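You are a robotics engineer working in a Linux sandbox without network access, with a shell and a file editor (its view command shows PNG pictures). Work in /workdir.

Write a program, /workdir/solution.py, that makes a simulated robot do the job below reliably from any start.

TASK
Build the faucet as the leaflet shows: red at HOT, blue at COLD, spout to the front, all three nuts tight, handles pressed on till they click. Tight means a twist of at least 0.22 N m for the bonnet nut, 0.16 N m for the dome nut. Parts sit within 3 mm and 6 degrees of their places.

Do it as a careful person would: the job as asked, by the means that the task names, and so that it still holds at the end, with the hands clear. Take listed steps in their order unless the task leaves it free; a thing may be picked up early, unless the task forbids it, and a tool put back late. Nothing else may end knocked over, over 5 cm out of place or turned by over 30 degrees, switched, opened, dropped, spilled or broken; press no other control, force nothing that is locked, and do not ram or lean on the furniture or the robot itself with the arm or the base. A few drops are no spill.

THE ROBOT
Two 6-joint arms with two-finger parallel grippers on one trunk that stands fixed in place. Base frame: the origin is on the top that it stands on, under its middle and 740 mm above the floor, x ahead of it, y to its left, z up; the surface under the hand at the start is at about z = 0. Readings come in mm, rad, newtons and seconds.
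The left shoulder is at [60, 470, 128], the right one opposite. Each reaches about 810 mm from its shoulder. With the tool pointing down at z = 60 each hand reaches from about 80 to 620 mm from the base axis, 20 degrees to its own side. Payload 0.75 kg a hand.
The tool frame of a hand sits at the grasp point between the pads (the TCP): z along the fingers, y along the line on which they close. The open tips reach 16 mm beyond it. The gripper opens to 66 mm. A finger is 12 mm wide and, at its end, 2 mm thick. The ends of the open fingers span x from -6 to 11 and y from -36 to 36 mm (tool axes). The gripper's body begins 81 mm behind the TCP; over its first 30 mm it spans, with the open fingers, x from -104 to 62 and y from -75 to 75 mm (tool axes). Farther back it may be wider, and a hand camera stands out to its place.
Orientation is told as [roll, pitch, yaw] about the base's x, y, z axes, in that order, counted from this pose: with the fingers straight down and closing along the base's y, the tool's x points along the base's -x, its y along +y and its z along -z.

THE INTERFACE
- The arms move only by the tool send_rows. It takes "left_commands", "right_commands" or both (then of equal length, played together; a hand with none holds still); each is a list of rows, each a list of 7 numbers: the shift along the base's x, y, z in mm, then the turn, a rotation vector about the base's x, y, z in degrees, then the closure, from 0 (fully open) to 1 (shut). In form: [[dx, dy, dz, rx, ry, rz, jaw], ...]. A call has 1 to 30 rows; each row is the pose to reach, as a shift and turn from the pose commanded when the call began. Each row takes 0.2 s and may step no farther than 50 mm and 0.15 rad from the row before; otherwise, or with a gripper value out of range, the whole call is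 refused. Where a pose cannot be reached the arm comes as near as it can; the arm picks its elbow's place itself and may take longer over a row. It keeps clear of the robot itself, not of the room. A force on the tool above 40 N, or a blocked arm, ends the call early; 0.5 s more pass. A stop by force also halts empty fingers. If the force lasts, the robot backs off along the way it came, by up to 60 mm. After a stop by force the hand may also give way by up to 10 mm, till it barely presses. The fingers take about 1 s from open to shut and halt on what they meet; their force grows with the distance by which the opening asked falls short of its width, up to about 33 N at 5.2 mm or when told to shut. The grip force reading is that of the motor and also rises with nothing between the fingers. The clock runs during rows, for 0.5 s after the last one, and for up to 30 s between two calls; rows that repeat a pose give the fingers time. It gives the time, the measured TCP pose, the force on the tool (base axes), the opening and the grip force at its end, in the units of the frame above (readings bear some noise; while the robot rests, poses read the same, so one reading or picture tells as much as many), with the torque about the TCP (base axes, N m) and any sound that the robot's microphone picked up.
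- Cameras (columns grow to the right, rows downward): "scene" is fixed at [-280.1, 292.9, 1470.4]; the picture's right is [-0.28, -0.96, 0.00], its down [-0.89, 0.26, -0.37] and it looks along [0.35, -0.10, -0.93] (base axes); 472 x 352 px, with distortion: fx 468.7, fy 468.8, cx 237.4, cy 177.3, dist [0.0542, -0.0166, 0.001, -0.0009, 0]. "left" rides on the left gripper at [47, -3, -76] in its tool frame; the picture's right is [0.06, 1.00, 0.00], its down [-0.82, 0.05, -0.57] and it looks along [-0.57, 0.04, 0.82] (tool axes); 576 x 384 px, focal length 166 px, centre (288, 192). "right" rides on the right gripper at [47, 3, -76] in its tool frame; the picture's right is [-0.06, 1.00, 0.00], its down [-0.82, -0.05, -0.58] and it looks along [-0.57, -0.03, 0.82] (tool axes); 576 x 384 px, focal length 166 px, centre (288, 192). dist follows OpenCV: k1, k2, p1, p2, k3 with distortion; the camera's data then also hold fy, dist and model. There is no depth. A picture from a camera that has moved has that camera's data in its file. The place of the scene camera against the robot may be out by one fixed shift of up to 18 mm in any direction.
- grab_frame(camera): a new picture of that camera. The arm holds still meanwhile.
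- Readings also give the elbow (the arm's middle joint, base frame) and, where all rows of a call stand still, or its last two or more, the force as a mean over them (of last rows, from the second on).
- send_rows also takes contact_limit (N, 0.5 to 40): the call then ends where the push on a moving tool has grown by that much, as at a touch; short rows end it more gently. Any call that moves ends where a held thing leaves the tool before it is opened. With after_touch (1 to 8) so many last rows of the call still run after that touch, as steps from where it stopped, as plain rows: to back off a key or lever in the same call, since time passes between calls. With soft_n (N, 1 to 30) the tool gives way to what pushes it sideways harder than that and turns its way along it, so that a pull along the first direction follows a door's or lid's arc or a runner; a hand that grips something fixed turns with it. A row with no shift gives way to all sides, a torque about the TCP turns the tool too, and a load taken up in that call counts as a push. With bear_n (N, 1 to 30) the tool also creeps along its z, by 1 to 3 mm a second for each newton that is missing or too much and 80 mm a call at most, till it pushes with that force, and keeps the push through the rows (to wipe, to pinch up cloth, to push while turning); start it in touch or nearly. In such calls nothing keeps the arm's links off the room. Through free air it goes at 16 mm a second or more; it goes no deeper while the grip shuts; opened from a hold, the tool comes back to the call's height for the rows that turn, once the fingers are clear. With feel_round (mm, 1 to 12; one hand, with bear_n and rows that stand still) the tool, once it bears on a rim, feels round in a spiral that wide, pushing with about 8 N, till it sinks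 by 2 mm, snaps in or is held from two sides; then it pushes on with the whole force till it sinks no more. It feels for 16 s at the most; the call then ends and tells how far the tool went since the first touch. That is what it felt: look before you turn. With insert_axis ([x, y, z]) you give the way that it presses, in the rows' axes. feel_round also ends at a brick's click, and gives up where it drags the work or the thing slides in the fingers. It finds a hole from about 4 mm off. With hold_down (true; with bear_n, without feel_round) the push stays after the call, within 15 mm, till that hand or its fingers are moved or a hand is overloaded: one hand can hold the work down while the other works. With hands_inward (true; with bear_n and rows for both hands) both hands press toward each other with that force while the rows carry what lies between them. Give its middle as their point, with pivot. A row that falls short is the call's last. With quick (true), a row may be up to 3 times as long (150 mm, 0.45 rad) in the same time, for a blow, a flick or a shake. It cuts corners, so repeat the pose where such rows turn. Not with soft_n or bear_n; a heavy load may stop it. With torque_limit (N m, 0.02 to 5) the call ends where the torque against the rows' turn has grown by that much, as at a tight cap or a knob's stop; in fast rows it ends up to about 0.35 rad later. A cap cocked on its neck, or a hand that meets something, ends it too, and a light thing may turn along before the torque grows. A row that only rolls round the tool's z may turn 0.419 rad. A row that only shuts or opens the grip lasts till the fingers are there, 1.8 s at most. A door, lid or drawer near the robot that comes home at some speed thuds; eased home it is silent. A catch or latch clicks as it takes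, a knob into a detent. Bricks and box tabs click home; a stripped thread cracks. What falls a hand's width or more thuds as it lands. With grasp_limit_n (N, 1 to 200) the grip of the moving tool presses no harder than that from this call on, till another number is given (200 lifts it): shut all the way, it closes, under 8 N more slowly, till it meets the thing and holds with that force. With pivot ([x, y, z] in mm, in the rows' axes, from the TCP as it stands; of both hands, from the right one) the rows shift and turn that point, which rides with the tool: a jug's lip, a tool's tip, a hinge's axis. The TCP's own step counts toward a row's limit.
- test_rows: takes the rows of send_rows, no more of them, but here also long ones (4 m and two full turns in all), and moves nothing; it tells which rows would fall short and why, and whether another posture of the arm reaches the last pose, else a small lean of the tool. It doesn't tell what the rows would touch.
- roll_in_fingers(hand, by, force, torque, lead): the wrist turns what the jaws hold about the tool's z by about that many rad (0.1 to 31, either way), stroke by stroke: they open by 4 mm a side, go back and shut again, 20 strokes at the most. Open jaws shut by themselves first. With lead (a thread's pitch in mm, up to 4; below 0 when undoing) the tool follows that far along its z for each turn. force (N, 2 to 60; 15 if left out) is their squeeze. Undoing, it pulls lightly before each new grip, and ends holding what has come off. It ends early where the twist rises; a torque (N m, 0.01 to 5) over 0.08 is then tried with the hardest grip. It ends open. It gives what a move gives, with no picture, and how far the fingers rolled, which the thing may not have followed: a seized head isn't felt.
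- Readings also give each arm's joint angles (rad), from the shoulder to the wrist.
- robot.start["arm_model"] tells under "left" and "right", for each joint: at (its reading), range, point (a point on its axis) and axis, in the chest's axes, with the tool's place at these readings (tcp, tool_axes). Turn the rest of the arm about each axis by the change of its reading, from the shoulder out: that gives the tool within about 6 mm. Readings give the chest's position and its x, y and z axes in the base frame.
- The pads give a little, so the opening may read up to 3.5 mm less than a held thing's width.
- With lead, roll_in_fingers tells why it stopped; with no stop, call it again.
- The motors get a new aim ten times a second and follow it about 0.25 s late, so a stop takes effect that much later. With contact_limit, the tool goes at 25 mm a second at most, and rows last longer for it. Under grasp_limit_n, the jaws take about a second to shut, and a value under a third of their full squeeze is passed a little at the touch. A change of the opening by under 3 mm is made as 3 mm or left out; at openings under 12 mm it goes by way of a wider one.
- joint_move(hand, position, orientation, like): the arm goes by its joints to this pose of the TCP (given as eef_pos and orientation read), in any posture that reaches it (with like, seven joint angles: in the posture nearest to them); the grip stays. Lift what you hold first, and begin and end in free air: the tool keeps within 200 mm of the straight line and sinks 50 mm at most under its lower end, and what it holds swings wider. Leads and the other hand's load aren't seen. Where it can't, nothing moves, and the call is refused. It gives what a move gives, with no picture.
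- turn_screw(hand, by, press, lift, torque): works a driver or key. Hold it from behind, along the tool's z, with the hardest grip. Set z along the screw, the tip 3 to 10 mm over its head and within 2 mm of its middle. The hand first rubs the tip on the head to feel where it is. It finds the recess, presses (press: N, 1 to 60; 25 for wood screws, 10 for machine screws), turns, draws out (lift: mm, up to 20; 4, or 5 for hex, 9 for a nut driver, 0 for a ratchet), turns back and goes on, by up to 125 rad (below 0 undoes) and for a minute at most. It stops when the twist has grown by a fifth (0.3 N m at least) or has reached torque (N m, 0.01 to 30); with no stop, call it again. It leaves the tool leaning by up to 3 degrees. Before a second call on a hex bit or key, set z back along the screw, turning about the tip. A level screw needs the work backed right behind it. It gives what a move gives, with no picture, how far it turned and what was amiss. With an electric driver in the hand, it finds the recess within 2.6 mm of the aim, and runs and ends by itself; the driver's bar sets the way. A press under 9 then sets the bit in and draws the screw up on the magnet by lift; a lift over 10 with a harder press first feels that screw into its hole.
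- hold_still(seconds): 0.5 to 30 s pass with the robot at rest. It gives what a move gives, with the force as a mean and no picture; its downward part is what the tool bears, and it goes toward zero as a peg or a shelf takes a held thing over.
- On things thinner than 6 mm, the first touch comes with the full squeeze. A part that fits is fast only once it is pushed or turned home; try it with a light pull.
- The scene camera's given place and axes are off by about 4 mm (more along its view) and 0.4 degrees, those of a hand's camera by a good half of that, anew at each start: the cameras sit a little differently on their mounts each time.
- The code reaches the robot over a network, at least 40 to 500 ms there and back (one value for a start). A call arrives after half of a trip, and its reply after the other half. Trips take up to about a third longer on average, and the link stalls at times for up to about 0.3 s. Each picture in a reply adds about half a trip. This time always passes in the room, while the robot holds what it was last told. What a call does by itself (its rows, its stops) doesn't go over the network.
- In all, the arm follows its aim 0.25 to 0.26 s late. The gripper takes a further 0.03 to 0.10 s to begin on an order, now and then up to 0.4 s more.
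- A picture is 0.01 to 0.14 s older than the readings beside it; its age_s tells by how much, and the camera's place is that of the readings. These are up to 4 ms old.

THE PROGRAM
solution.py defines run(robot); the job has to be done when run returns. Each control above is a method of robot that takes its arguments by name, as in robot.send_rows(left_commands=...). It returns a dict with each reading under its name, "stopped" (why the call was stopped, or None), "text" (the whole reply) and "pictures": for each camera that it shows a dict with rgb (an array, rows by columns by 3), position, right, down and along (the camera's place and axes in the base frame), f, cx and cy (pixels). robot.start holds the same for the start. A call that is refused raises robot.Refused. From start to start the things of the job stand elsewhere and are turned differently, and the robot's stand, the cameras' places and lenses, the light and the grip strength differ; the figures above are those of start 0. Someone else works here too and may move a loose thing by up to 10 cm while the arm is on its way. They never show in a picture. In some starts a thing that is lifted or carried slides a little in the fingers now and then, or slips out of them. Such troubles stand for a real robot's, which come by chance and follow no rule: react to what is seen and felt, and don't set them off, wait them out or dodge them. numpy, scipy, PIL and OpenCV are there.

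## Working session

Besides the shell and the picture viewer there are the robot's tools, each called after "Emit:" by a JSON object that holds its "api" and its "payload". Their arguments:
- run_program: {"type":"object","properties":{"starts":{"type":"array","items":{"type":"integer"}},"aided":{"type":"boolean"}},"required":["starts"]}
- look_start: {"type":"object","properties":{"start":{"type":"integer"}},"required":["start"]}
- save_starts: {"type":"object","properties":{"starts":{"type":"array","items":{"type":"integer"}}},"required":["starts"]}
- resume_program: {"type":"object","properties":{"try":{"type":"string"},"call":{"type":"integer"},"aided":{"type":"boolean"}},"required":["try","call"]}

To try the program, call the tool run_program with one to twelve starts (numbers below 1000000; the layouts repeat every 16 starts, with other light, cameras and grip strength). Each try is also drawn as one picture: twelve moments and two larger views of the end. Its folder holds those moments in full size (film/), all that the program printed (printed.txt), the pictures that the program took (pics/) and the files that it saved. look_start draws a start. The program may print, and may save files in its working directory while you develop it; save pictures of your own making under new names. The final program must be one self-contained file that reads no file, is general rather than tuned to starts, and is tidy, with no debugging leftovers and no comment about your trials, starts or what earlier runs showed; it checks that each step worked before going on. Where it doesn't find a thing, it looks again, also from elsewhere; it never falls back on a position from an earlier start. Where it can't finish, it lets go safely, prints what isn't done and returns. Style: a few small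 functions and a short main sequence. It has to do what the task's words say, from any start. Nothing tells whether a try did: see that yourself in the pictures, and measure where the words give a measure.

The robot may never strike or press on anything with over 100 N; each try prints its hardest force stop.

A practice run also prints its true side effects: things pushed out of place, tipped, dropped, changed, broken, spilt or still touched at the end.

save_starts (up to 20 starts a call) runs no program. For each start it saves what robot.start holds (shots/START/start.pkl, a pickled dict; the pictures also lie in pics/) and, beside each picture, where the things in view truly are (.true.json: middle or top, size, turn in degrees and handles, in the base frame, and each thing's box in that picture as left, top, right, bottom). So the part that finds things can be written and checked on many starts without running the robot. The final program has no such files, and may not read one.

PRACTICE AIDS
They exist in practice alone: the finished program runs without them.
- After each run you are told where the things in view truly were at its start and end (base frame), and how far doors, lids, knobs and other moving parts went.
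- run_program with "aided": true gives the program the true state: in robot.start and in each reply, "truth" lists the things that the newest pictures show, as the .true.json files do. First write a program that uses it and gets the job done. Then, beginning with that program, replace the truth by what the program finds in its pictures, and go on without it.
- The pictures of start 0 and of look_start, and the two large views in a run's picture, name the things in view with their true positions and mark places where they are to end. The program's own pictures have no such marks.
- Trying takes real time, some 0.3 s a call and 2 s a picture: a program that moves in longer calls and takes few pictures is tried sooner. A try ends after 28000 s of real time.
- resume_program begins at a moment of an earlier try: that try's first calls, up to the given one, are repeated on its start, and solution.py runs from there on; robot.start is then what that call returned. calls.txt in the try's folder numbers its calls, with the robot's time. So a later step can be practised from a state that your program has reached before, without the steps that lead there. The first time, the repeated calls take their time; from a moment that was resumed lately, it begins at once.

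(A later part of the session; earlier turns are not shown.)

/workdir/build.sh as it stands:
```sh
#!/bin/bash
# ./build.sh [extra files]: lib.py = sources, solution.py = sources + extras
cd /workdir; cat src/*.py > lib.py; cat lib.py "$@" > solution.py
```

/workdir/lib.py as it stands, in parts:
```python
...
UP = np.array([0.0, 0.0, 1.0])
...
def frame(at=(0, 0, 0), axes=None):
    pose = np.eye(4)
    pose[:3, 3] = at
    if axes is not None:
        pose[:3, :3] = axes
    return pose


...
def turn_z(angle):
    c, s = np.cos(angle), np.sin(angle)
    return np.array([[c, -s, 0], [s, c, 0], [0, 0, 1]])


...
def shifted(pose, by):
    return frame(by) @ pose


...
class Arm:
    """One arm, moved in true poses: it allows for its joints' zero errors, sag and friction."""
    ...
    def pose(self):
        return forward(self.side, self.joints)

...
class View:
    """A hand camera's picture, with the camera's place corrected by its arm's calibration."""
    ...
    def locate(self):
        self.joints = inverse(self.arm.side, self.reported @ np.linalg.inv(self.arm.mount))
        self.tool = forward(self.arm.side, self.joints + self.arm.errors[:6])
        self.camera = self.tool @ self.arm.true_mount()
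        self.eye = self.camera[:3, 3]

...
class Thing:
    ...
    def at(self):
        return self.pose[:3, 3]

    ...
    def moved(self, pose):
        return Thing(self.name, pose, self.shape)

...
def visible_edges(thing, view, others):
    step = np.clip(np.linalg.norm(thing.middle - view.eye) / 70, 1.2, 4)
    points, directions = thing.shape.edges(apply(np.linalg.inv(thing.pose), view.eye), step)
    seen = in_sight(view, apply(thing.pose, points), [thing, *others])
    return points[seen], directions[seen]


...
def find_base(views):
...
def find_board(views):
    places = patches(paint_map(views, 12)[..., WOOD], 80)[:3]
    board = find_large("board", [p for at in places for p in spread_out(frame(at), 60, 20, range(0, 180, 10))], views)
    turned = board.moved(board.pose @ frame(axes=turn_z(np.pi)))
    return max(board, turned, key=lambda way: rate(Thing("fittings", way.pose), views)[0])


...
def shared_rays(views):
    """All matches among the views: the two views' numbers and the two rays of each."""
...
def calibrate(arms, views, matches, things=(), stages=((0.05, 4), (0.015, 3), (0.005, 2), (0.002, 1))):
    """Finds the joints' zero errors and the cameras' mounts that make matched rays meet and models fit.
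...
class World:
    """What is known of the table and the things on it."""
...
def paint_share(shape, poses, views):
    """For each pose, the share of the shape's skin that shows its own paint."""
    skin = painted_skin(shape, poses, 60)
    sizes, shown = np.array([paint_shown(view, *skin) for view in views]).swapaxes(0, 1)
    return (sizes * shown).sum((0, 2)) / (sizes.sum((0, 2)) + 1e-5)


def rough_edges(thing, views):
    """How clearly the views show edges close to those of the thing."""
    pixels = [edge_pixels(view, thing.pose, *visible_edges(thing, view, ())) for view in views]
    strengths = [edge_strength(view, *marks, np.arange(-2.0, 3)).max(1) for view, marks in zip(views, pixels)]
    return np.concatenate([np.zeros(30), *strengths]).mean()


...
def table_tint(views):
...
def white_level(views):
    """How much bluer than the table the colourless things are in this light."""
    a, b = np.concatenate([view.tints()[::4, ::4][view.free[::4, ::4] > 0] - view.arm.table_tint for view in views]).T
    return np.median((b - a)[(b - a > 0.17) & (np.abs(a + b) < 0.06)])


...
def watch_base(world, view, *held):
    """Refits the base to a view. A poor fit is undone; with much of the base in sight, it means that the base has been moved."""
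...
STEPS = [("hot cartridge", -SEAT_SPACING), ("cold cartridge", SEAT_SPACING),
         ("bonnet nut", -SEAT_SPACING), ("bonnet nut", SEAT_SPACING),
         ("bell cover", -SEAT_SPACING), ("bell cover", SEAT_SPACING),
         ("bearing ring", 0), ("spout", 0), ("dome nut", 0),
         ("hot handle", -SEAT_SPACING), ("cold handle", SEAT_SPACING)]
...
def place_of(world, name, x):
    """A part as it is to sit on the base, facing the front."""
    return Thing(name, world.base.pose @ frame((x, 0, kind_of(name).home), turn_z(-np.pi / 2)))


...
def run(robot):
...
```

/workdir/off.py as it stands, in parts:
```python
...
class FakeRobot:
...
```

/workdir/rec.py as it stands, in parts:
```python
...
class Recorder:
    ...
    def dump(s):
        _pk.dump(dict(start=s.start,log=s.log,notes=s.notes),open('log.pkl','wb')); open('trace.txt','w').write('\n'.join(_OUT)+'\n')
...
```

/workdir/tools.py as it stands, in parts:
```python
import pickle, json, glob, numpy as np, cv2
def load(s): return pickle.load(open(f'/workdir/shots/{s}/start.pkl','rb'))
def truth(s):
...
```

View /workdir/v/a.png

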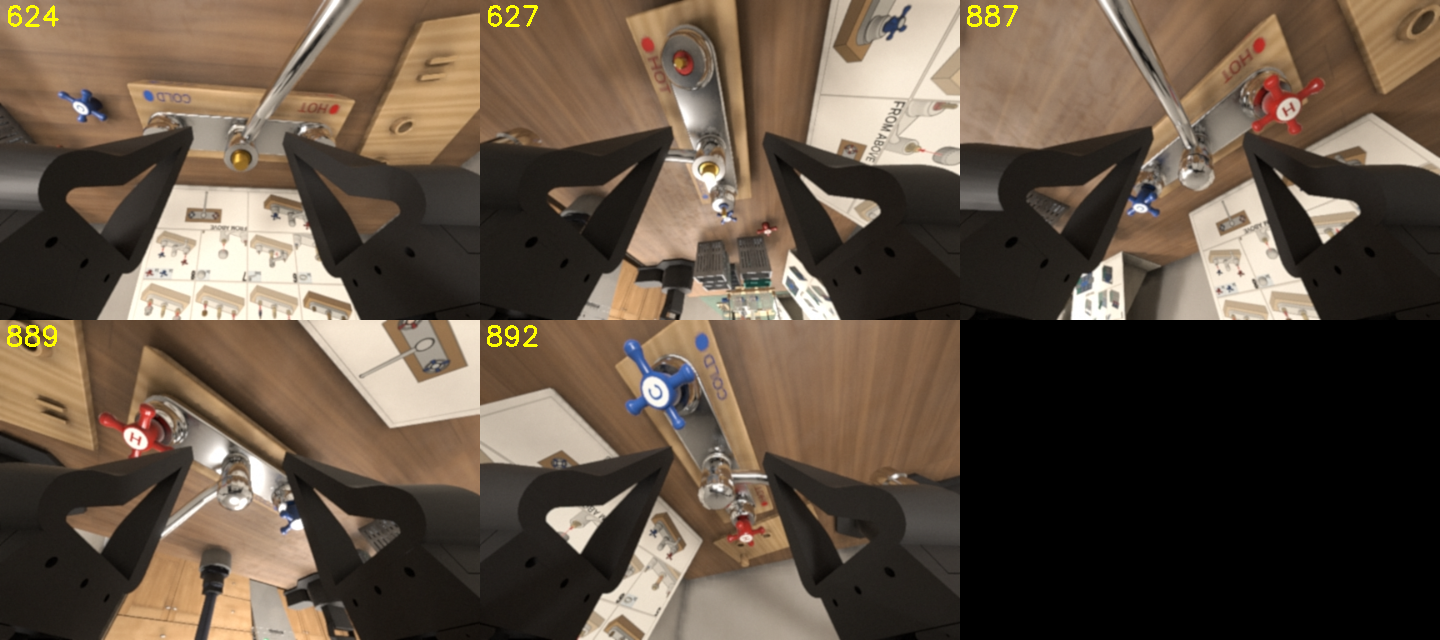

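```bash
cd /workdir && cat src/c0_view.py src/c6_calib.py src/d_tour.py | head -260; ls runs/031_start309 | head; cat runs/031_start309/pics/624_*.json
```

```text
# ---------------------------------------------------------------- pictures

RED, BLUE, BRASS, GREY, WOOD, TABLE, OTHER = range(7)
CHROME = GREY + 6
# Corners of one finger: tool x, distance outward from its pad, tool z.
FINGER = np.array([(-1.6, -0.2, 15), (8.8, -0.2, 15.8), (8.8, 2, 15.8), (-22, 4.5, -45), (26, 7, -38), (25, 26, -38),
                   (29, 26, -48), (-20, 6, -68), (22, 45, -68), (-20, 90, -68)])
# The outline that an open finger shows to its hand's camera, in the tool frame.
FINGER_OUTLINE = np.array([(19.72, 55.4, -38), (8.55, 33.33, 15.38), (-1.13, 32.95, 14.5), (-19.04, 37.52, -40)])


class View:
    """A hand camera's picture, with the camera's place corrected by its arm's calibration."""

    def __init__(self, arm, picture):
        self.arm, self.rgb, self.gap = arm, picture["rgb"], arm.gap
        self.focal = picture["f"]
        self.centre = np.array([picture["cx"], picture["cy"]]) - 0.5
        self.reported, self.read_pose = camera_frame(picture), arm.read_pose()
        self.locate()

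    def locate(self):
        self.joints = inverse(self.arm.side, self.reported @ np.linalg.inv(self.arm.mount))
        self.tool = forward(self.arm.side, self.joints + self.arm.errors[:6])
        self.camera = self.tool @ self.arm.true_mount()
        self.eye = self.camera[:3, 3]

    @cached_property
    def free(self):
        return self.clear_of_fingers(1)

    def logs(self):
        return np.log(cv2.GaussianBlur(self.rgb.astype(np.float32), (0, 0), 0.6) + 20)

    def tints(self):
        logs = self.logs()
        return logs[..., ::2] - logs[..., 1:2]

    @cached_property
    def paints(self):
        """How much each pixel looks like each paint, judged against the table's colour."""
        a, b = np.moveaxis(cv2.GaussianBlur(self.tints(), (0, 0), 0.5) - self.arm.table_tint, 2, 0)
        red, blue, brass = ramp(np.minimum(a, a + b), 0.1, 0.22), ramp(b, 0.29, 0.39), ramp(-a - b, 0.14, 0.22)
        plain = (1 - red) * (1 - blue) * (1 - brass)
        grey = plain * ramp((b - a) / self.arm.white, 0.48, 0.76)
        wood = (plain - grey) * ramp(-a - b, 0.025, 0.055)
        return packed([red, blue, brass, grey, wood, plain - grey - wood])

    @cached_property
    def slopes(self):
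        logs = self.logs()
        return packed([cv2.Scharr(logs, -1, *order, scale=1 / 32) for order in ((1, 0), (0, 1))])

    def project(self, points):
        local = (np.asarray(points) - self.eye) @ self.camera[:3, :3]
        return self.centre + self.focal * local[..., :2] / np.maximum(local[..., 2:], 1e-3)

    def local_rays(self, pixels):
        flat = (np.asarray(pixels, float) - self.centre) / self.focal
        return unit(np.concatenate([flat, np.ones_like(flat[..., :1])], axis=-1))

    def sample(self, image, points):
        return read_pixels(image, self.project(points))

    def clear_of_fingers(self, margin):
        mask = np.ones(self.rgb.shape[:2], np.uint8)
        for sign in (-1, 1):
            corners = self.project(apply(self.tool, (FINGER + [0, self.gap / 2, 0]) * [1, sign, 1]))
            cv2.fillConvexPoly(mask, cv2.convexHull(np.round(corners).astype(np.int32)), 0)
        mask[-25:] = 0
        return cv2.erode(mask, np.ones((2 * margin + 1,) * 2), borderValue=0)


def ramp(x, low, high):
    return np.clip((x - low) / (high - low), 0, 1)


def camera_frame(picture):
    axes = np.array([picture["right"], picture["down"], picture["along"]]).T
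    return frame(picture["position"], Rotation.from_matrix(axes).as_matrix())


def packed(layers):
    """Layers of a picture in fixed point, which read_pixels undoes."""
    return (np.dstack(layers) * 8192).astype(np.int16)


def read_pixels(image, pixels):
    flat = np.clip(pixels, -9, 9999).astype(np.float32).reshape(-1, 2)
    padded = np.resize(flat, (len(flat) // 512 + 1, 512, 2))
    values = cv2.remap(image, padded, None, cv2.INTER_LINEAR).reshape(-1, *image.shape[2:])
    values = values[:len(flat)].reshape(*pixels.shape[:-1], *image.shape[2:])
    return values / np.float32(8192) if image.dtype == np.int16 else values


# ------------------------------------------------------------- calibration

def plane_features(view, grid):
    """Features of the picture as laid flat on a plane: their cells, turns, descriptors and rays."""
    grey = cv2.cvtColor(view.rgb, cv2.COLOR_RGB2GRAY)
    grey = cv2.convertScaleAbs(grey, alpha=230 / np.percentile(grey, 99))
    mask = cv2.erode(view.sample(view.clear_of_fingers(10), grid), np.ones((9, 9)))
    keys, descriptors = cv2.SIFT_create(900, contrastThreshold=0.02).detectAndCompute(view.sample(grey, grid), mask)
    if len(keys) < 10:
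        return None
    cells = np.array([key.pt for key in keys]) - 0.25
    points = grid[0, 0] + cells @ [grid[0, 1] - grid[0, 0], grid[1, 0] - grid[0, 0]]
    return cells, np.radians([key.angle for key in keys]), descriptors, view.local_rays(view.project(points))


def match_features(a, b):
    """Pairs of rays to the same spots of a plane, from two pictures."""
    near = (np.linalg.norm(a[0][:, None] - b[0], axis=2) < 90) & (np.abs(wrap(a[1][:, None] - b[1])) < 0.5)
    best = cv2.BFMatcher().knnMatch(a[2], b[2], 2, mask=near.astype(np.uint8))
    pairs = np.array([(m[0].queryIdx, m[0].trainIdx) for m in best if len(m) == 2 and m[0].distance < 0.72 * m[1].distance])
    if len(pairs) < 12:
        return None
    inliers = cv2.findHomography(a[0][pairs[:, 0]], b[0][pairs[:, 1]], cv2.RANSAC, 2.5)[1]
    if inliers is None or inliers.sum() < 12:
        return None
    pairs = pairs[inliers.ravel() > 0]
    return a[3][pairs[:, 0]], b[3][pairs[:, 1]]


def shared_rays(views):
    """All matches among the views: the two views' numbers and the two rays of each."""
    leaflet = plane_grid([500, 480, -30], [0, -1.2, 0], [0.41, 0, 1.13], 500, 280)
    table = plane_grid([0, 680, 15], [0, -1.5, 0], [1.5, 0, 0], 800, 420)
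    found = []
    for grid in (leaflet, table):
        features = [plane_features(view, grid) for view in views]
        for i, j in itertools.combinations(range(len(views)), 2):
            rays = features[i] and features[j] and match_features(features[i], features[j])
            if rays:
                found.append((np.tile([i, j], (len(rays[0]), 1)), *rays))
    if not found:
        raise Trouble("the pictures have nothing in common")
    return [np.concatenate(column) for column in zip(*found)]


def edge_marks(view, pose, points, directions, reach):
    """Model points, where the picture has them, and the edges' normals scaled by their clearness."""
    pixels, normals = edge_pixels(view, pose, points, directions)
    miss, weight = nearest_edges(view, pixels, normals, reach)
    return points, pixels + miss[:, None] * normals, normals * weight[:, None]


def model_marks(views, things, reach):
    """Edge marks of the things and of the fingers, with the numbers of their views and bodies."""
    sides = [(a * [1, s, 1], (b - a) * [1, s, 1]) for a, b in zip(FINGER_OUTLINE, FINGER_OUTLINE[1:]) for s in (-1, 1)]
    fingers = np.array([(start + t * side, unit(side)) for start, side in sides for t in (0.2, 0.4, 0.6, 0.8)])
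    marks = []
    for i, view in enumerate(views):
        marks.append((np.tile([i, len(things) + i], (len(fingers), 1)),
                      *edge_marks(view, view.tool, *fingers.swapaxes(0, 1), reach)))
        for k, thing in enumerate(things):
            points, directions = visible_edges(thing, view, [other for other in things if other is not thing])
            if len(points) > 20 and np.linalg.norm(thing.middle - view.eye) < 500:
                chosen = slice(None, None, len(points) // int(thing.shape.size / 2 + 10) + 1)
                marks.append((np.tile([i, k], (len(points[chosen]), 1)),
                              *edge_marks(view, thing.pose, points[chosen], directions[chosen], reach)))
    return [np.concatenate(column) for column in zip(*marks)]


def calibrate(arms, views, matches, things=(), stages=((0.05, 4), (0.015, 3), (0.005, 2), (0.002, 1))):
    """Finds the joints' zero errors and the cameras' mounts that make matched rays meet and models fit.

    The things stay at their heights; they are returned as shifted and turned."""
    pairs, first, second = matches
    spread = np.r_[np.tile([0.04] * 6 + [2.5] * 3 + [0.003] * 3, 2), np.tile([20, 20, 0.1], len(things))]
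    focals, centres = np.array([[view.focal] for view in views]), np.array([view.centre for view in views])

    def apply_guess(x):
        values = x * spread
        for arm, errors in zip(arms, values[:24].reshape(2, -1)):
            arm.errors = errors
        for view in views:
            view.locate()
        return [thing.moved(frame(thing.at + [dx, dy, 0], turn_z(yaw) @ thing.pose[:3, :3]))
                for thing, (dx, dy, yaw) in zip(things, values[24:].reshape(-1, 3))]

    def misses(x, noise, reach, numbers, points, pixels, normals):
        bodies = np.array([thing.pose for thing in apply_guess(x)] + [view.tool for view in views])
        cameras = np.array([view.camera for view in views])
        a, b = (np.einsum("nij,nj->ni", cameras[k, :3, :3], rays) for k, rays in zip(pairs.T, (first, second)))
        base = unit(cameras[pairs[:, 1], :3, 3] - cameras[pairs[:, 0], :3, 3])
        normal = np.cross(base, a)
        apart = (normal * b).sum(1) / np.sqrt((normal ** 2).sum(1) + (np.cross(base, b) ** 2).sum(1))
        local = (np.linalg.inv(cameras)[:, None] @ bodies)[numbers[:, 0], numbers[:, 1]]
        local = np.einsum("nij,nj->ni", local[:, :3, :3], points) + local[:, :3, 3]
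        seen = centres[numbers[:, 0]] + focals[numbers[:, 0]] * local[:, :2] / local[:, 2:]
        return np.r_[apart / noise, ((seen - pixels) * normals).sum(1) / (0.5 * reach), 0.5 * x]

    x = np.r_[arms[0].errors, arms[1].errors, np.zeros(3 * len(things))] / spread
    for noise, reach in stages:
        marks = model_marks(views, apply_guess(x), reach)
        x = least_squares(misses, x, loss="cauchy", max_nfev=8, args=(noise, reach, *marks)).x
    return apply_guess(x)


# ---------------------------------------------------- looking over the table

TOURS = {
    "left": [((330, 490, 250), 0, 12, 0), ((480, 460, 240), 0, 0, 10), ((440, 400, 240), -10, -12, -15),
             ((430, 330, 250), 12, 0, -110), ((480, 200, 250), 8, -10, 10), ((370, 70, 240), -10, 0, 55),
             ((200, 140, 230), 10, 0, -120), ((200, 260, 230), 0, 5, 0), ((350, 250, 220), -12, 0, -25),
             ((330, 450, 250), -8, 0, 70)],
    "right": [((540, -190, 230), 0, -15, 5), ((450, -60, 240), 10, -18, 50), ((290, -30, 230), -8, -8, 10),
              ((190, -130, 220), 0, 0, 45), ((190, -170, 230), 0, 0, 170), ((330, -130, 230), 12, 0, 140),
              ((480, -150, 230), -12, -12, 80), ((380, -190, 220), 10, 0, 15)],
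}
PARKED = {"left": hand_pose((330, 440, 270), 0, 0, 0), "right": hand_pose((350, -430, 270), 0, 0, 0)}


def tour(arm, rise):
    views = []
    for stop in TOURS[arm.side]:
        must(arm.swing(inverse(arm.side, shifted(hand_pose(*stop), rise * UP))))
        views.append(arm.look())
    must(arm.swing(inverse(arm.side, PARKED[arm.side])))
    arm.mount = mean_frame([np.linalg.inv(view.read_pose) @ view.reported for view in views])
    arm.table_tint = table_tint(views)
    arm.white = white_level(views)
    return views


def table_tint(views):
    grid = plane_grid([120, 300, 0], [0, -10, 0], [10, 0, 0], 50, 38).reshape(-1, 3)
    tints = np.concatenate([view.sample(view.tints(), grid[view.sample(view.free, grid) > 0]) for view in views])
    tint = np.median(tints, axis=0)
    for _ in range(4):
        tint = np.median(tints[np.linalg.norm(tints - tint, axis=1) < 0.06], axis=0)
    return tint


def white_level(views):
    """How much bluer than the table the colourless things are in this light."""
    a, b = np.concatenate([view.tints()[::4, ::4][view.free[::4, ::4] > 0] - view.arm.table_tint for view in views]).T
    return np.median((b - a)[(b - a > 0.17) & (np.abs(a + b) < 0.06)])


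calls.txt
film
film.png
pics
printed.txt
solution.py
{"position": [263.1, 149.1, 241.7], "right": [-0.0392, 0.9987, -0.0341], "down": [0.8232, 0.0517, 0.5654], "along": [0.5664, -0.0059, -0.8241], "f": 165.8, "cx": 288.0, "cy": 192.0, "age_s": 0.105}
```

Emit:
{"api": "save_starts", "payload": {"starts": [309]}}

```text
shots/309: start.pkl, pics/000_scene.true.json, pics/000_right.true.json, pics/000_left.true.json
```

```bash
cd /workdir && ./build.sh rec.py && cp bak/final1.py solution.py && ls runs/031_start309/pics | head -50 | tr '\n' ' '; cat src/c7_world.py | head -120; cat /tmp/smoke.py
```

```text
000_left.json 000_left.png 000_right.json 000_right.png 000_scene.json 000_scene.png 003_left.json 003_left.png 006_left.json 006_left.png 008_left.json 008_left.png 011_left.json 011_left.png 014_left.json 014_left.png 016_left.json 016_left.png 020_left.json 020_left.png 023_left.json 023_left.png 025_left.json 025_left.png 028_left.json 028_left.png 032_right.json 032_right.png 034_right.json 034_right.png 037_right.json 037_right.png 039_right.json 039_right.png 042_right.json 042_right.png 044_right.json 044_right.png 047_right.json 047_right.png 049_right.json 049_right.png 055_left.json 055_left.png 057_left.json 057_left.png 063_left.json 063_left.png 066_left.json 066_left.png # ------------------------------------------------------------------- world

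BOARD_TOP, CLUTTER_HEIGHT = 12.0, 105.0


class Hull:
    """A convex obstacle: what lies behind all of its planes, each given by a point and a normal."""

    def __init__(self, *planes):
        self.normals = unit(np.array([normal for _, normal in planes], float))
        self.levels = np.array([np.dot(point, normal) for (point, _), normal in zip(planes, self.normals)])

    def distance(self, points):
        return (points @ self.normals.T - self.levels).max(-1)


class Clutter:
    """Unknown things on the table, taken as columns over the larger patches that they cover, with a margin."""

    def __init__(self, covered):
        covered = covered.astype(np.uint8)
        footprint = cv2.dilate(covered & cv2.dilate(cv2.erode(covered, disc(16)), disc(26)), disc(6))
        inside, outside = (cv2.distanceTransform(m, cv2.DIST_L2, 5) for m in (footprint, 1 - footprint))
        self.field = CELL * (outside - inside)

    def distance(self, points):
        row, column = (np.clip((points[..., k] - GRID[0, 0, k]) / CELL + 0.5, 0, self.field.shape[k] - 1).astype(int)
                       for k in (0, 1))
        return np.maximum(self.field[row, column], points[..., 2] - CLUTTER_HEIGHT)


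def robot_body():
    foot = Shape(Lathe([(0, 0, OTHER), (105, 0, OTHER), (105, 10, OTHER), (68, 10, OTHER), (68, 85, OTHER),
                        (50, 85, OTHER), (50, 170, OTHER), (0, 170, OTHER)]))
    mast = Shape(rod((0, 0, 0), (0, 0, 35), 50, OTHER), rod((0, 0, 0), (0, 0, 105), 40, OTHER),
                 rod((0, 0, 90), (-80, -10, 550), 28, OTHER))
    return [Thing("mast", np.eye(4), mast)] + [Thing("foot", frame(at * [1, 1, 0]), foot) for at in SHOULDERS.values()]


def leaflet_stand(leaflet):
    """The space under the leaflet and its back leaf."""
    across, normal = leaflet.pose[:3, 1], leaflet.axis
    ridge = apply(leaflet.pose, [297, 0, 0])
    return Hull((ridge, normal), (ridge, unit(normal * [-1, -1, 0]) + [0, 0, 0.2]), (ridge, UP),
                (ridge + 212 * across, across), (ridge - 212 * across, -across))


def bare_map(views):
    """Where some view shows bare table or wood."""
    shown = (view.sample(view.paints[..., WOOD:] * view.free[..., None], GRID).sum(-1) for view in views)
    return np.any([cv2.blur(layer, (5, 5)) > 0.8 for layer in shown], axis=0)


def find_wall(grey):
    """The wall along the table's left edge: the line beyond which the map most plainly turns grey."""
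    contrast = cv2.filter2D(grey.astype(np.float32), -1, np.r_[np.full(6, -2.0), 0, np.ones(12)][None], anchor=(6, 0))

    def plainness(line):
        x = np.arange(160, 600, 4.0)
        y = line[0] + line[1] * (x - 380)
        return read_pixels(contrast, np.column_stack([y - GRID[0, 0, 1], x - GRID[0, 0, 0]]) / CELL).sum()

    y, slope = max(itertools.product(np.arange(540, 740, 2.0), np.arange(-0.15, 0.15, 0.01)), key=plainness)
    return Hull(((380, y, 0), (slope, -1, 0)))


class World:
    """What is known of the table and the things on it."""

    def __init__(self, arms, views, base, board):
        self.arms, self.base, self.board, self.leaflet = arms, base, board, find_leaflet(views)
        self.fittings, self.loose, self.mounted = Thing("fittings", board.pose), [], []
        self.absent, self.last_seen, self.base_astray = [], {}, False
        paints = paint_map(views, 0)
        arms[0].wall = arms[1].wall = find_wall(paints[..., GREY])
        self.fixed, self.body = [arms[0].wall, leaflet_stand(self.leaflet)], robot_body()
        self.fixed.append(Clutter(~bare_map(views) & (paints[..., WOOD:].sum(-1) < 0.5) & (self.depth(GRID + 5 * UP) > 15)))

    @property
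    def things(self):
        things = self.base, self.board, self.fittings, self.leaflet, *self.loose, *self.mounted
        return [thing for thing in things if thing not in self.absent]

    def missing(self, name):
        return COUNTS[name] - sum(thing.name == name for thing in self.things)

    def other_than(self, arm):
        return next(other for other in self.arms if other is not arm)

    def without(self, *things):
        """The world as it would be with some things taken away."""
        other = copy.copy(self)
        other.absent = [*self.absent, *things]
        return other

    def holding(self, part):
        """The world as it would be with a part added."""
        other = copy.copy(self)
        other.loose = [*self.loose, part]
        return other

    def forget(self, part):
        """Takes a loose part off the list, and notes where to look for it."""
        self.loose.remove(part)
        self.last_seen[part.name] = part.middle

    def place_base(self, base):
        """Takes a new pose of the base, with all that is on it."""
        change = base.pose @ np.linalg.inv(self.base.pose)
        for thing in (self.base, *self.mounted):
            thing.pose = change @ thing.pose

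    def depth(self, points):
        """Distances of points from all that stands on the table, as far as they are small."""
        depth = np.min([obstacle.distance(points) for obstacle in self.fixed], axis=0)
        for thing in (*self.body, *self.things):
            near = np.sum((points - thing.middle) ** 2, axis=-1) < (thing.shape.size + 65) ** 2
            depth[near] = np.minimum(depth[near], thing.distance(points[near]))
        return depth

from dbg import *
w,views,D=world_of('030_262')
v=views[:18]
print(find_board(v).at, find_base(v).at)
print(find_wall(paint_map(v,0)[...,GREY]).levels, w.depth(np.array([[300.,0,20]])))
print(model_marks(v,[w.base,w.board],2)[0].shape)
for n in ('hot cartridge','spout','dome nut'):
    ww=w.without(*[p for p in w.loose if p.name==n]); ww.loose=[p for p in w.loose if p.name!=n]
    c=ww.candidates(n,v); print(n,c[0].at,c[0].score)
p=next(p for p in w.loose if p.name=='spout'); m=plan_move(w,p,place_of(w,'spout',0)); print(m.cost)
```

```bash
cd /workdir && cat > unlog.py <<'EOF'
"""views and world of an unlogged run (needs shots/START/start.pkl)"""
from off import *
import lib, json, os
lib.trace=lambda *a:None
def unlogged(run):
    s=int(run.split('_')[1]); d=f'/workdir/runs/{run.replace("_","_start")}/pics'
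    rb=FakeRobot(pickle.load(open(f'/workdir/shots/{s}/start.pkl','rb'))); arms={k:Arm(rb,k) for k in('left','right')}
    def view(n,gap=66):
        f=glob.glob(f'{d}/{n:03d}_*.json')[0]; p=json.load(open(f)); p['rgb']=np.ascontiguousarray(cv2.imread(f[:-4]+'png')[...,::-1])
        a=arms[f.split('_')[-1][:-5]]; v=View(a,p); v.gap=gap; return v
    nums=sorted({int(os.path.basename(f).split('_')[0]) for f in glob.glob(d+'/*.json')}-{0})
    views=[view(n) for n in nums[:18]]
    for a in arms.values():
        vs=[v for v in views if v.arm is a]; a.table_tint=table_tint(vs); a.white=white_level(vs)
    A=[arms['left'],arms['right']]; cache=f'/workdir/cal/u{run}.pkl'
    if not os.path.exists(cache):
        m=shared_rays(views); calibrate(A,views,m)
        large=[t.moved(shifted(t.pose,-t.at[2]*UP)) for t in (find_base(views),find_board(views))]
        large=calibrate(A,views,m,large,((0.003,4),(0.002,2),(0.002,1)))
        pickle.dump(([a.errors for a in A],[t.pose for t in large]),open(cache,'wb'))
    E,P=pickle.load(open(cache,'rb'))
    for a,e in zip(A,E): a.errors=e
    for v in views: v.locate()
    return World(A,views,Thing('base',P[0]),Thing('board',P[1])),view
EOF
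cat > /tmp/y1.py <<'EOF'
from unlog import *
w,view=unlogged('031_309')
print(w.base.at)
for n,x in STEPS[:7]: w.mounted.append(place_of(w,n,x))
for n in (624,627,887,889,892):
    v=view(n)
    if n==887:
        for nm,x in STEPS[8:]: w.mounted.append(place_of(w,nm,x))
    sp=place_of(w,'spout',0); w.mounted.append(sp)
    try: watch_base(w,v)
    except Trouble as t: print(t)
    w.mounted.remove(sp)
    print(n,w.base.at,np.round(w.base.score,2))
    out=[]
    for yaw in range(-60,61,4):
        th=sp.moved(sp.pose@frame(axes=turn_z(np.radians(yaw))))
        out.append((yaw,round(float(paint_share(th.shape,th.pose[None],[v])[0]),2),round(float(rough_edges(th,[v])),2),len(visible_edges(th,v,w.things)[0])))
    print(*out)
EOF
time ./py /tmp/y1.py
```

```text
[356.3 152.9   0. ]
624 [354.5 154.2  -0.2] [0.6 0.8]
(-60, 0.27, 0.47, 285) (-56, 0.27, 0.49, 287) (-52, 0.26, 0.49, 297) (-48, 0.36, 0.51, 303) (-44, 0.36, 0.51, 305) (-40, 0.26, 0.51, 302) (-36, 0.25, 0.53, 304) (-32, 0.23, 0.53, 301) (-28, 0.36, 0.57, 301) (-24, 0.62, 0.61, 305) (-20, 0.7, 0.6, 306) (-16, 0.6, 0.53, 305) (-12, 0.36, 0.53, 306) (-8, 0.4, 0.48, 307) (-4, 0.32, 0.45, 305) (0, 0.39, 0.42, 304) (4, 0.38, 0.42, 304) (8, 0.38, 0.42, 306) (12, 0.38, 0.41, 305) (16, 0.38, 0.41, 304) (20, 0.38, 0.39, 308) (24, 0.41, 0.4, 305) (28, 0.51, 0.42, 304) (32, 0.56, 0.42, 304) (36, 0.53, 0.42, 299) (40, 0.46, 0.42, 300) (44, 0.57, 0.44, 303) (48, 0.6, 0.44, 305) (52, 0.63, 0.46, 306) (56, 0.65, 0.44, 302) (60, 0.66, 0.44, 305)
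627 [353.7 152.5   1.8] [0.7 0.7]
(-60, 0.38, 0.47, 286) (-56, 0.4, 0.46, 279) (-52, 0.41, 0.45, 266) (-48, 0.42, 0.45, 241) (-44, 0.54, 0.46, 230) (-40, 0.48, 0.49, 215) (-36, 0.53, 0.5, 197) (-32, 0.72, 0.53, 191) (-28, 0.85, 0.56, 169) (-24, 0.79, 0.57, 158) (-20, 0.77, 0.59, 144) (-16, 0.74, 0.54, 141) (-12, 0.7, 0.53, 142) (-8, 0.54, 0.53, 142) (-4, 0.47, 0.52, 153) (0, 0.38, 0.51, 155) (4, 0.39, 0.49, 157) (8, 0.38, 0.47, 153) (12, 0.39, 0.47, 154) (16, 0.39, 0.44, 158) (20, 0.4, 0.43, 161) (24, 0.39, 0.42, 171) (28, 0.44, 0.42, 178) (32, 0.44, 0.37, 196) (36, 0.42, 0.35, 222) (40, 0.39, 0.33, 275) (44, 0.5, 0.34, 269) (48, 0.51, 0.34, 266) (52, 0.56, 0.35, 265) (56, 0.55, 0.38, 265) (60, 0.54, 0.37, 256)
887 [354.1 153.2   0.6] [0.6 0.9]
(-60, 0.58, 0.46, 259) (-56, 0.62, 0.47, 257) (-52, 0.54, 0.46, 256) (-48, 0.53, 0.43, 255) (-44, 0.38, 0.44, 254) (-40, 0.38, 0.46, 257) (-36, 0.38, 0.46, 252) (-32, 0.39, 0.47, 253) (-28, 0.56, 0.48, 254) (-24, 0.85, 0.56, 252) (-20, 0.9, 0.5, 250) (-16, 0.59, 0.45, 251) (-12, 0.4, 0.42, 250) (-8, 0.25, 0.38, 251) (-4, 0.21, 0.35, 245) (0, 0.21, 0.34, 243) (4, 0.22, 0.32, 248) (8, 0.28, 0.31, 241) (12, 0.33, 0.3, 237) (16, 0.4, 0.32, 225) (20, 0.54, 0.33, 212) (24, 0.58, 0.33, 191) (28, 0.57, 0.34, 169) (32, 0.68, 0.35, 159) (36, 0.67, 0.37, 144) (40, 0.86, 0.4, 120) (44, 0.75, 0.41, 118) (48, 0.74, 0.39, 114) (52, 0.81, 0.42, 115) (56, 0.85, 0.42, 119) (60, 0.81, 0.44, 124)
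889 [354.  153.3   0.3] [0.8 0.9]
(-60, 0.19, 0.53, 115) (-56, 0.19, 0.51, 116) (-52, 0.15, 0.51, 116) (-48, 0.15, 0.52, 119) (-44, 0.15, 0.52, 123) (-40, 0.15, 0.52, 124) (-36, 0.15, 0.53, 128) (-32, 0.16, 0.54, 128) (-28, 0.48, 0.56, 129) (-24, 0.53, 0.6, 133) (-20, 0.53, 0.62, 139) (-16, 0.43, 0.54, 154) (-12, 0.41, 0.49, 178) (-8, 0.46, 0.45, 218) (-4, 0.42, 0.37, 239) (0, 0.38, 0.36, 233) (4, 0.36, 0.36, 230) (8, 0.36, 0.4, 227) (12, 0.38, 0.37, 224) (16, 0.53, 0.4, 221) (20, 0.58, 0.45, 214) (24, 0.68, 0.41, 212) (28, 0.66, 0.42, 209) (32, 0.59, 0.41, 210) (36, 0.56, 0.37, 214) (40, 0.54, 0.38, 212) (44, 0.53, 0.35, 215) (48, 0.47, 0.33, 222) (52, 0.41, 0.32, 224) (56, 0.35, 0.35, 227) (60, 0.34, 0.37, 230)
892 [353.4 153.5   1.4] [0.7 0.8]
(-60, 0.57, 0.49, 135) (-56, 0.68, 0.51, 129) (-52, 0.61, 0.5, 129) (-48, 0.6, 0.49, 128) (-44, 0.6, 0.49, 125) (-40, 0.59, 0.51, 125) (-36, 0.59, 0.5, 119) (-32, 0.78, 0.51, 116) (-28, 0.77, 0.51, 116) (-24, 0.68, 0.51, 119) (-20, 0.65, 0.52, 136) (-16, 0.39, 0.48, 179) (-12, 0.39, 0.42, 207) (-8, 0.31, 0.41, 213) (-4, 0.26, 0.4, 221) (0, 0.26, 0.39, 237) (4, 0.19, 0.38, 249) (8, 0.24, 0.34, 256) (12, 0.2, 0.35, 262) (16, 0.17, 0.33, 269) (20, 0.19, 0.34, 265) (24, 0.21, 0.35, 256) (28, 0.22, 0.34, 257) (32, 0.22, 0.34, 257) (36, 0.21, 0.35, 259) (40, 0.28, 0.37, 257) (44, 0.28, 0.39, 257) (48, 0.28, 0.41, 255) (52, 0.37, 0.41, 255) (56, 0.4, 0.44, 257) (60, 0.54, 0.47, 259)
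real	0m13.300s
user	0m13.300s
sys	0m0.382s
```

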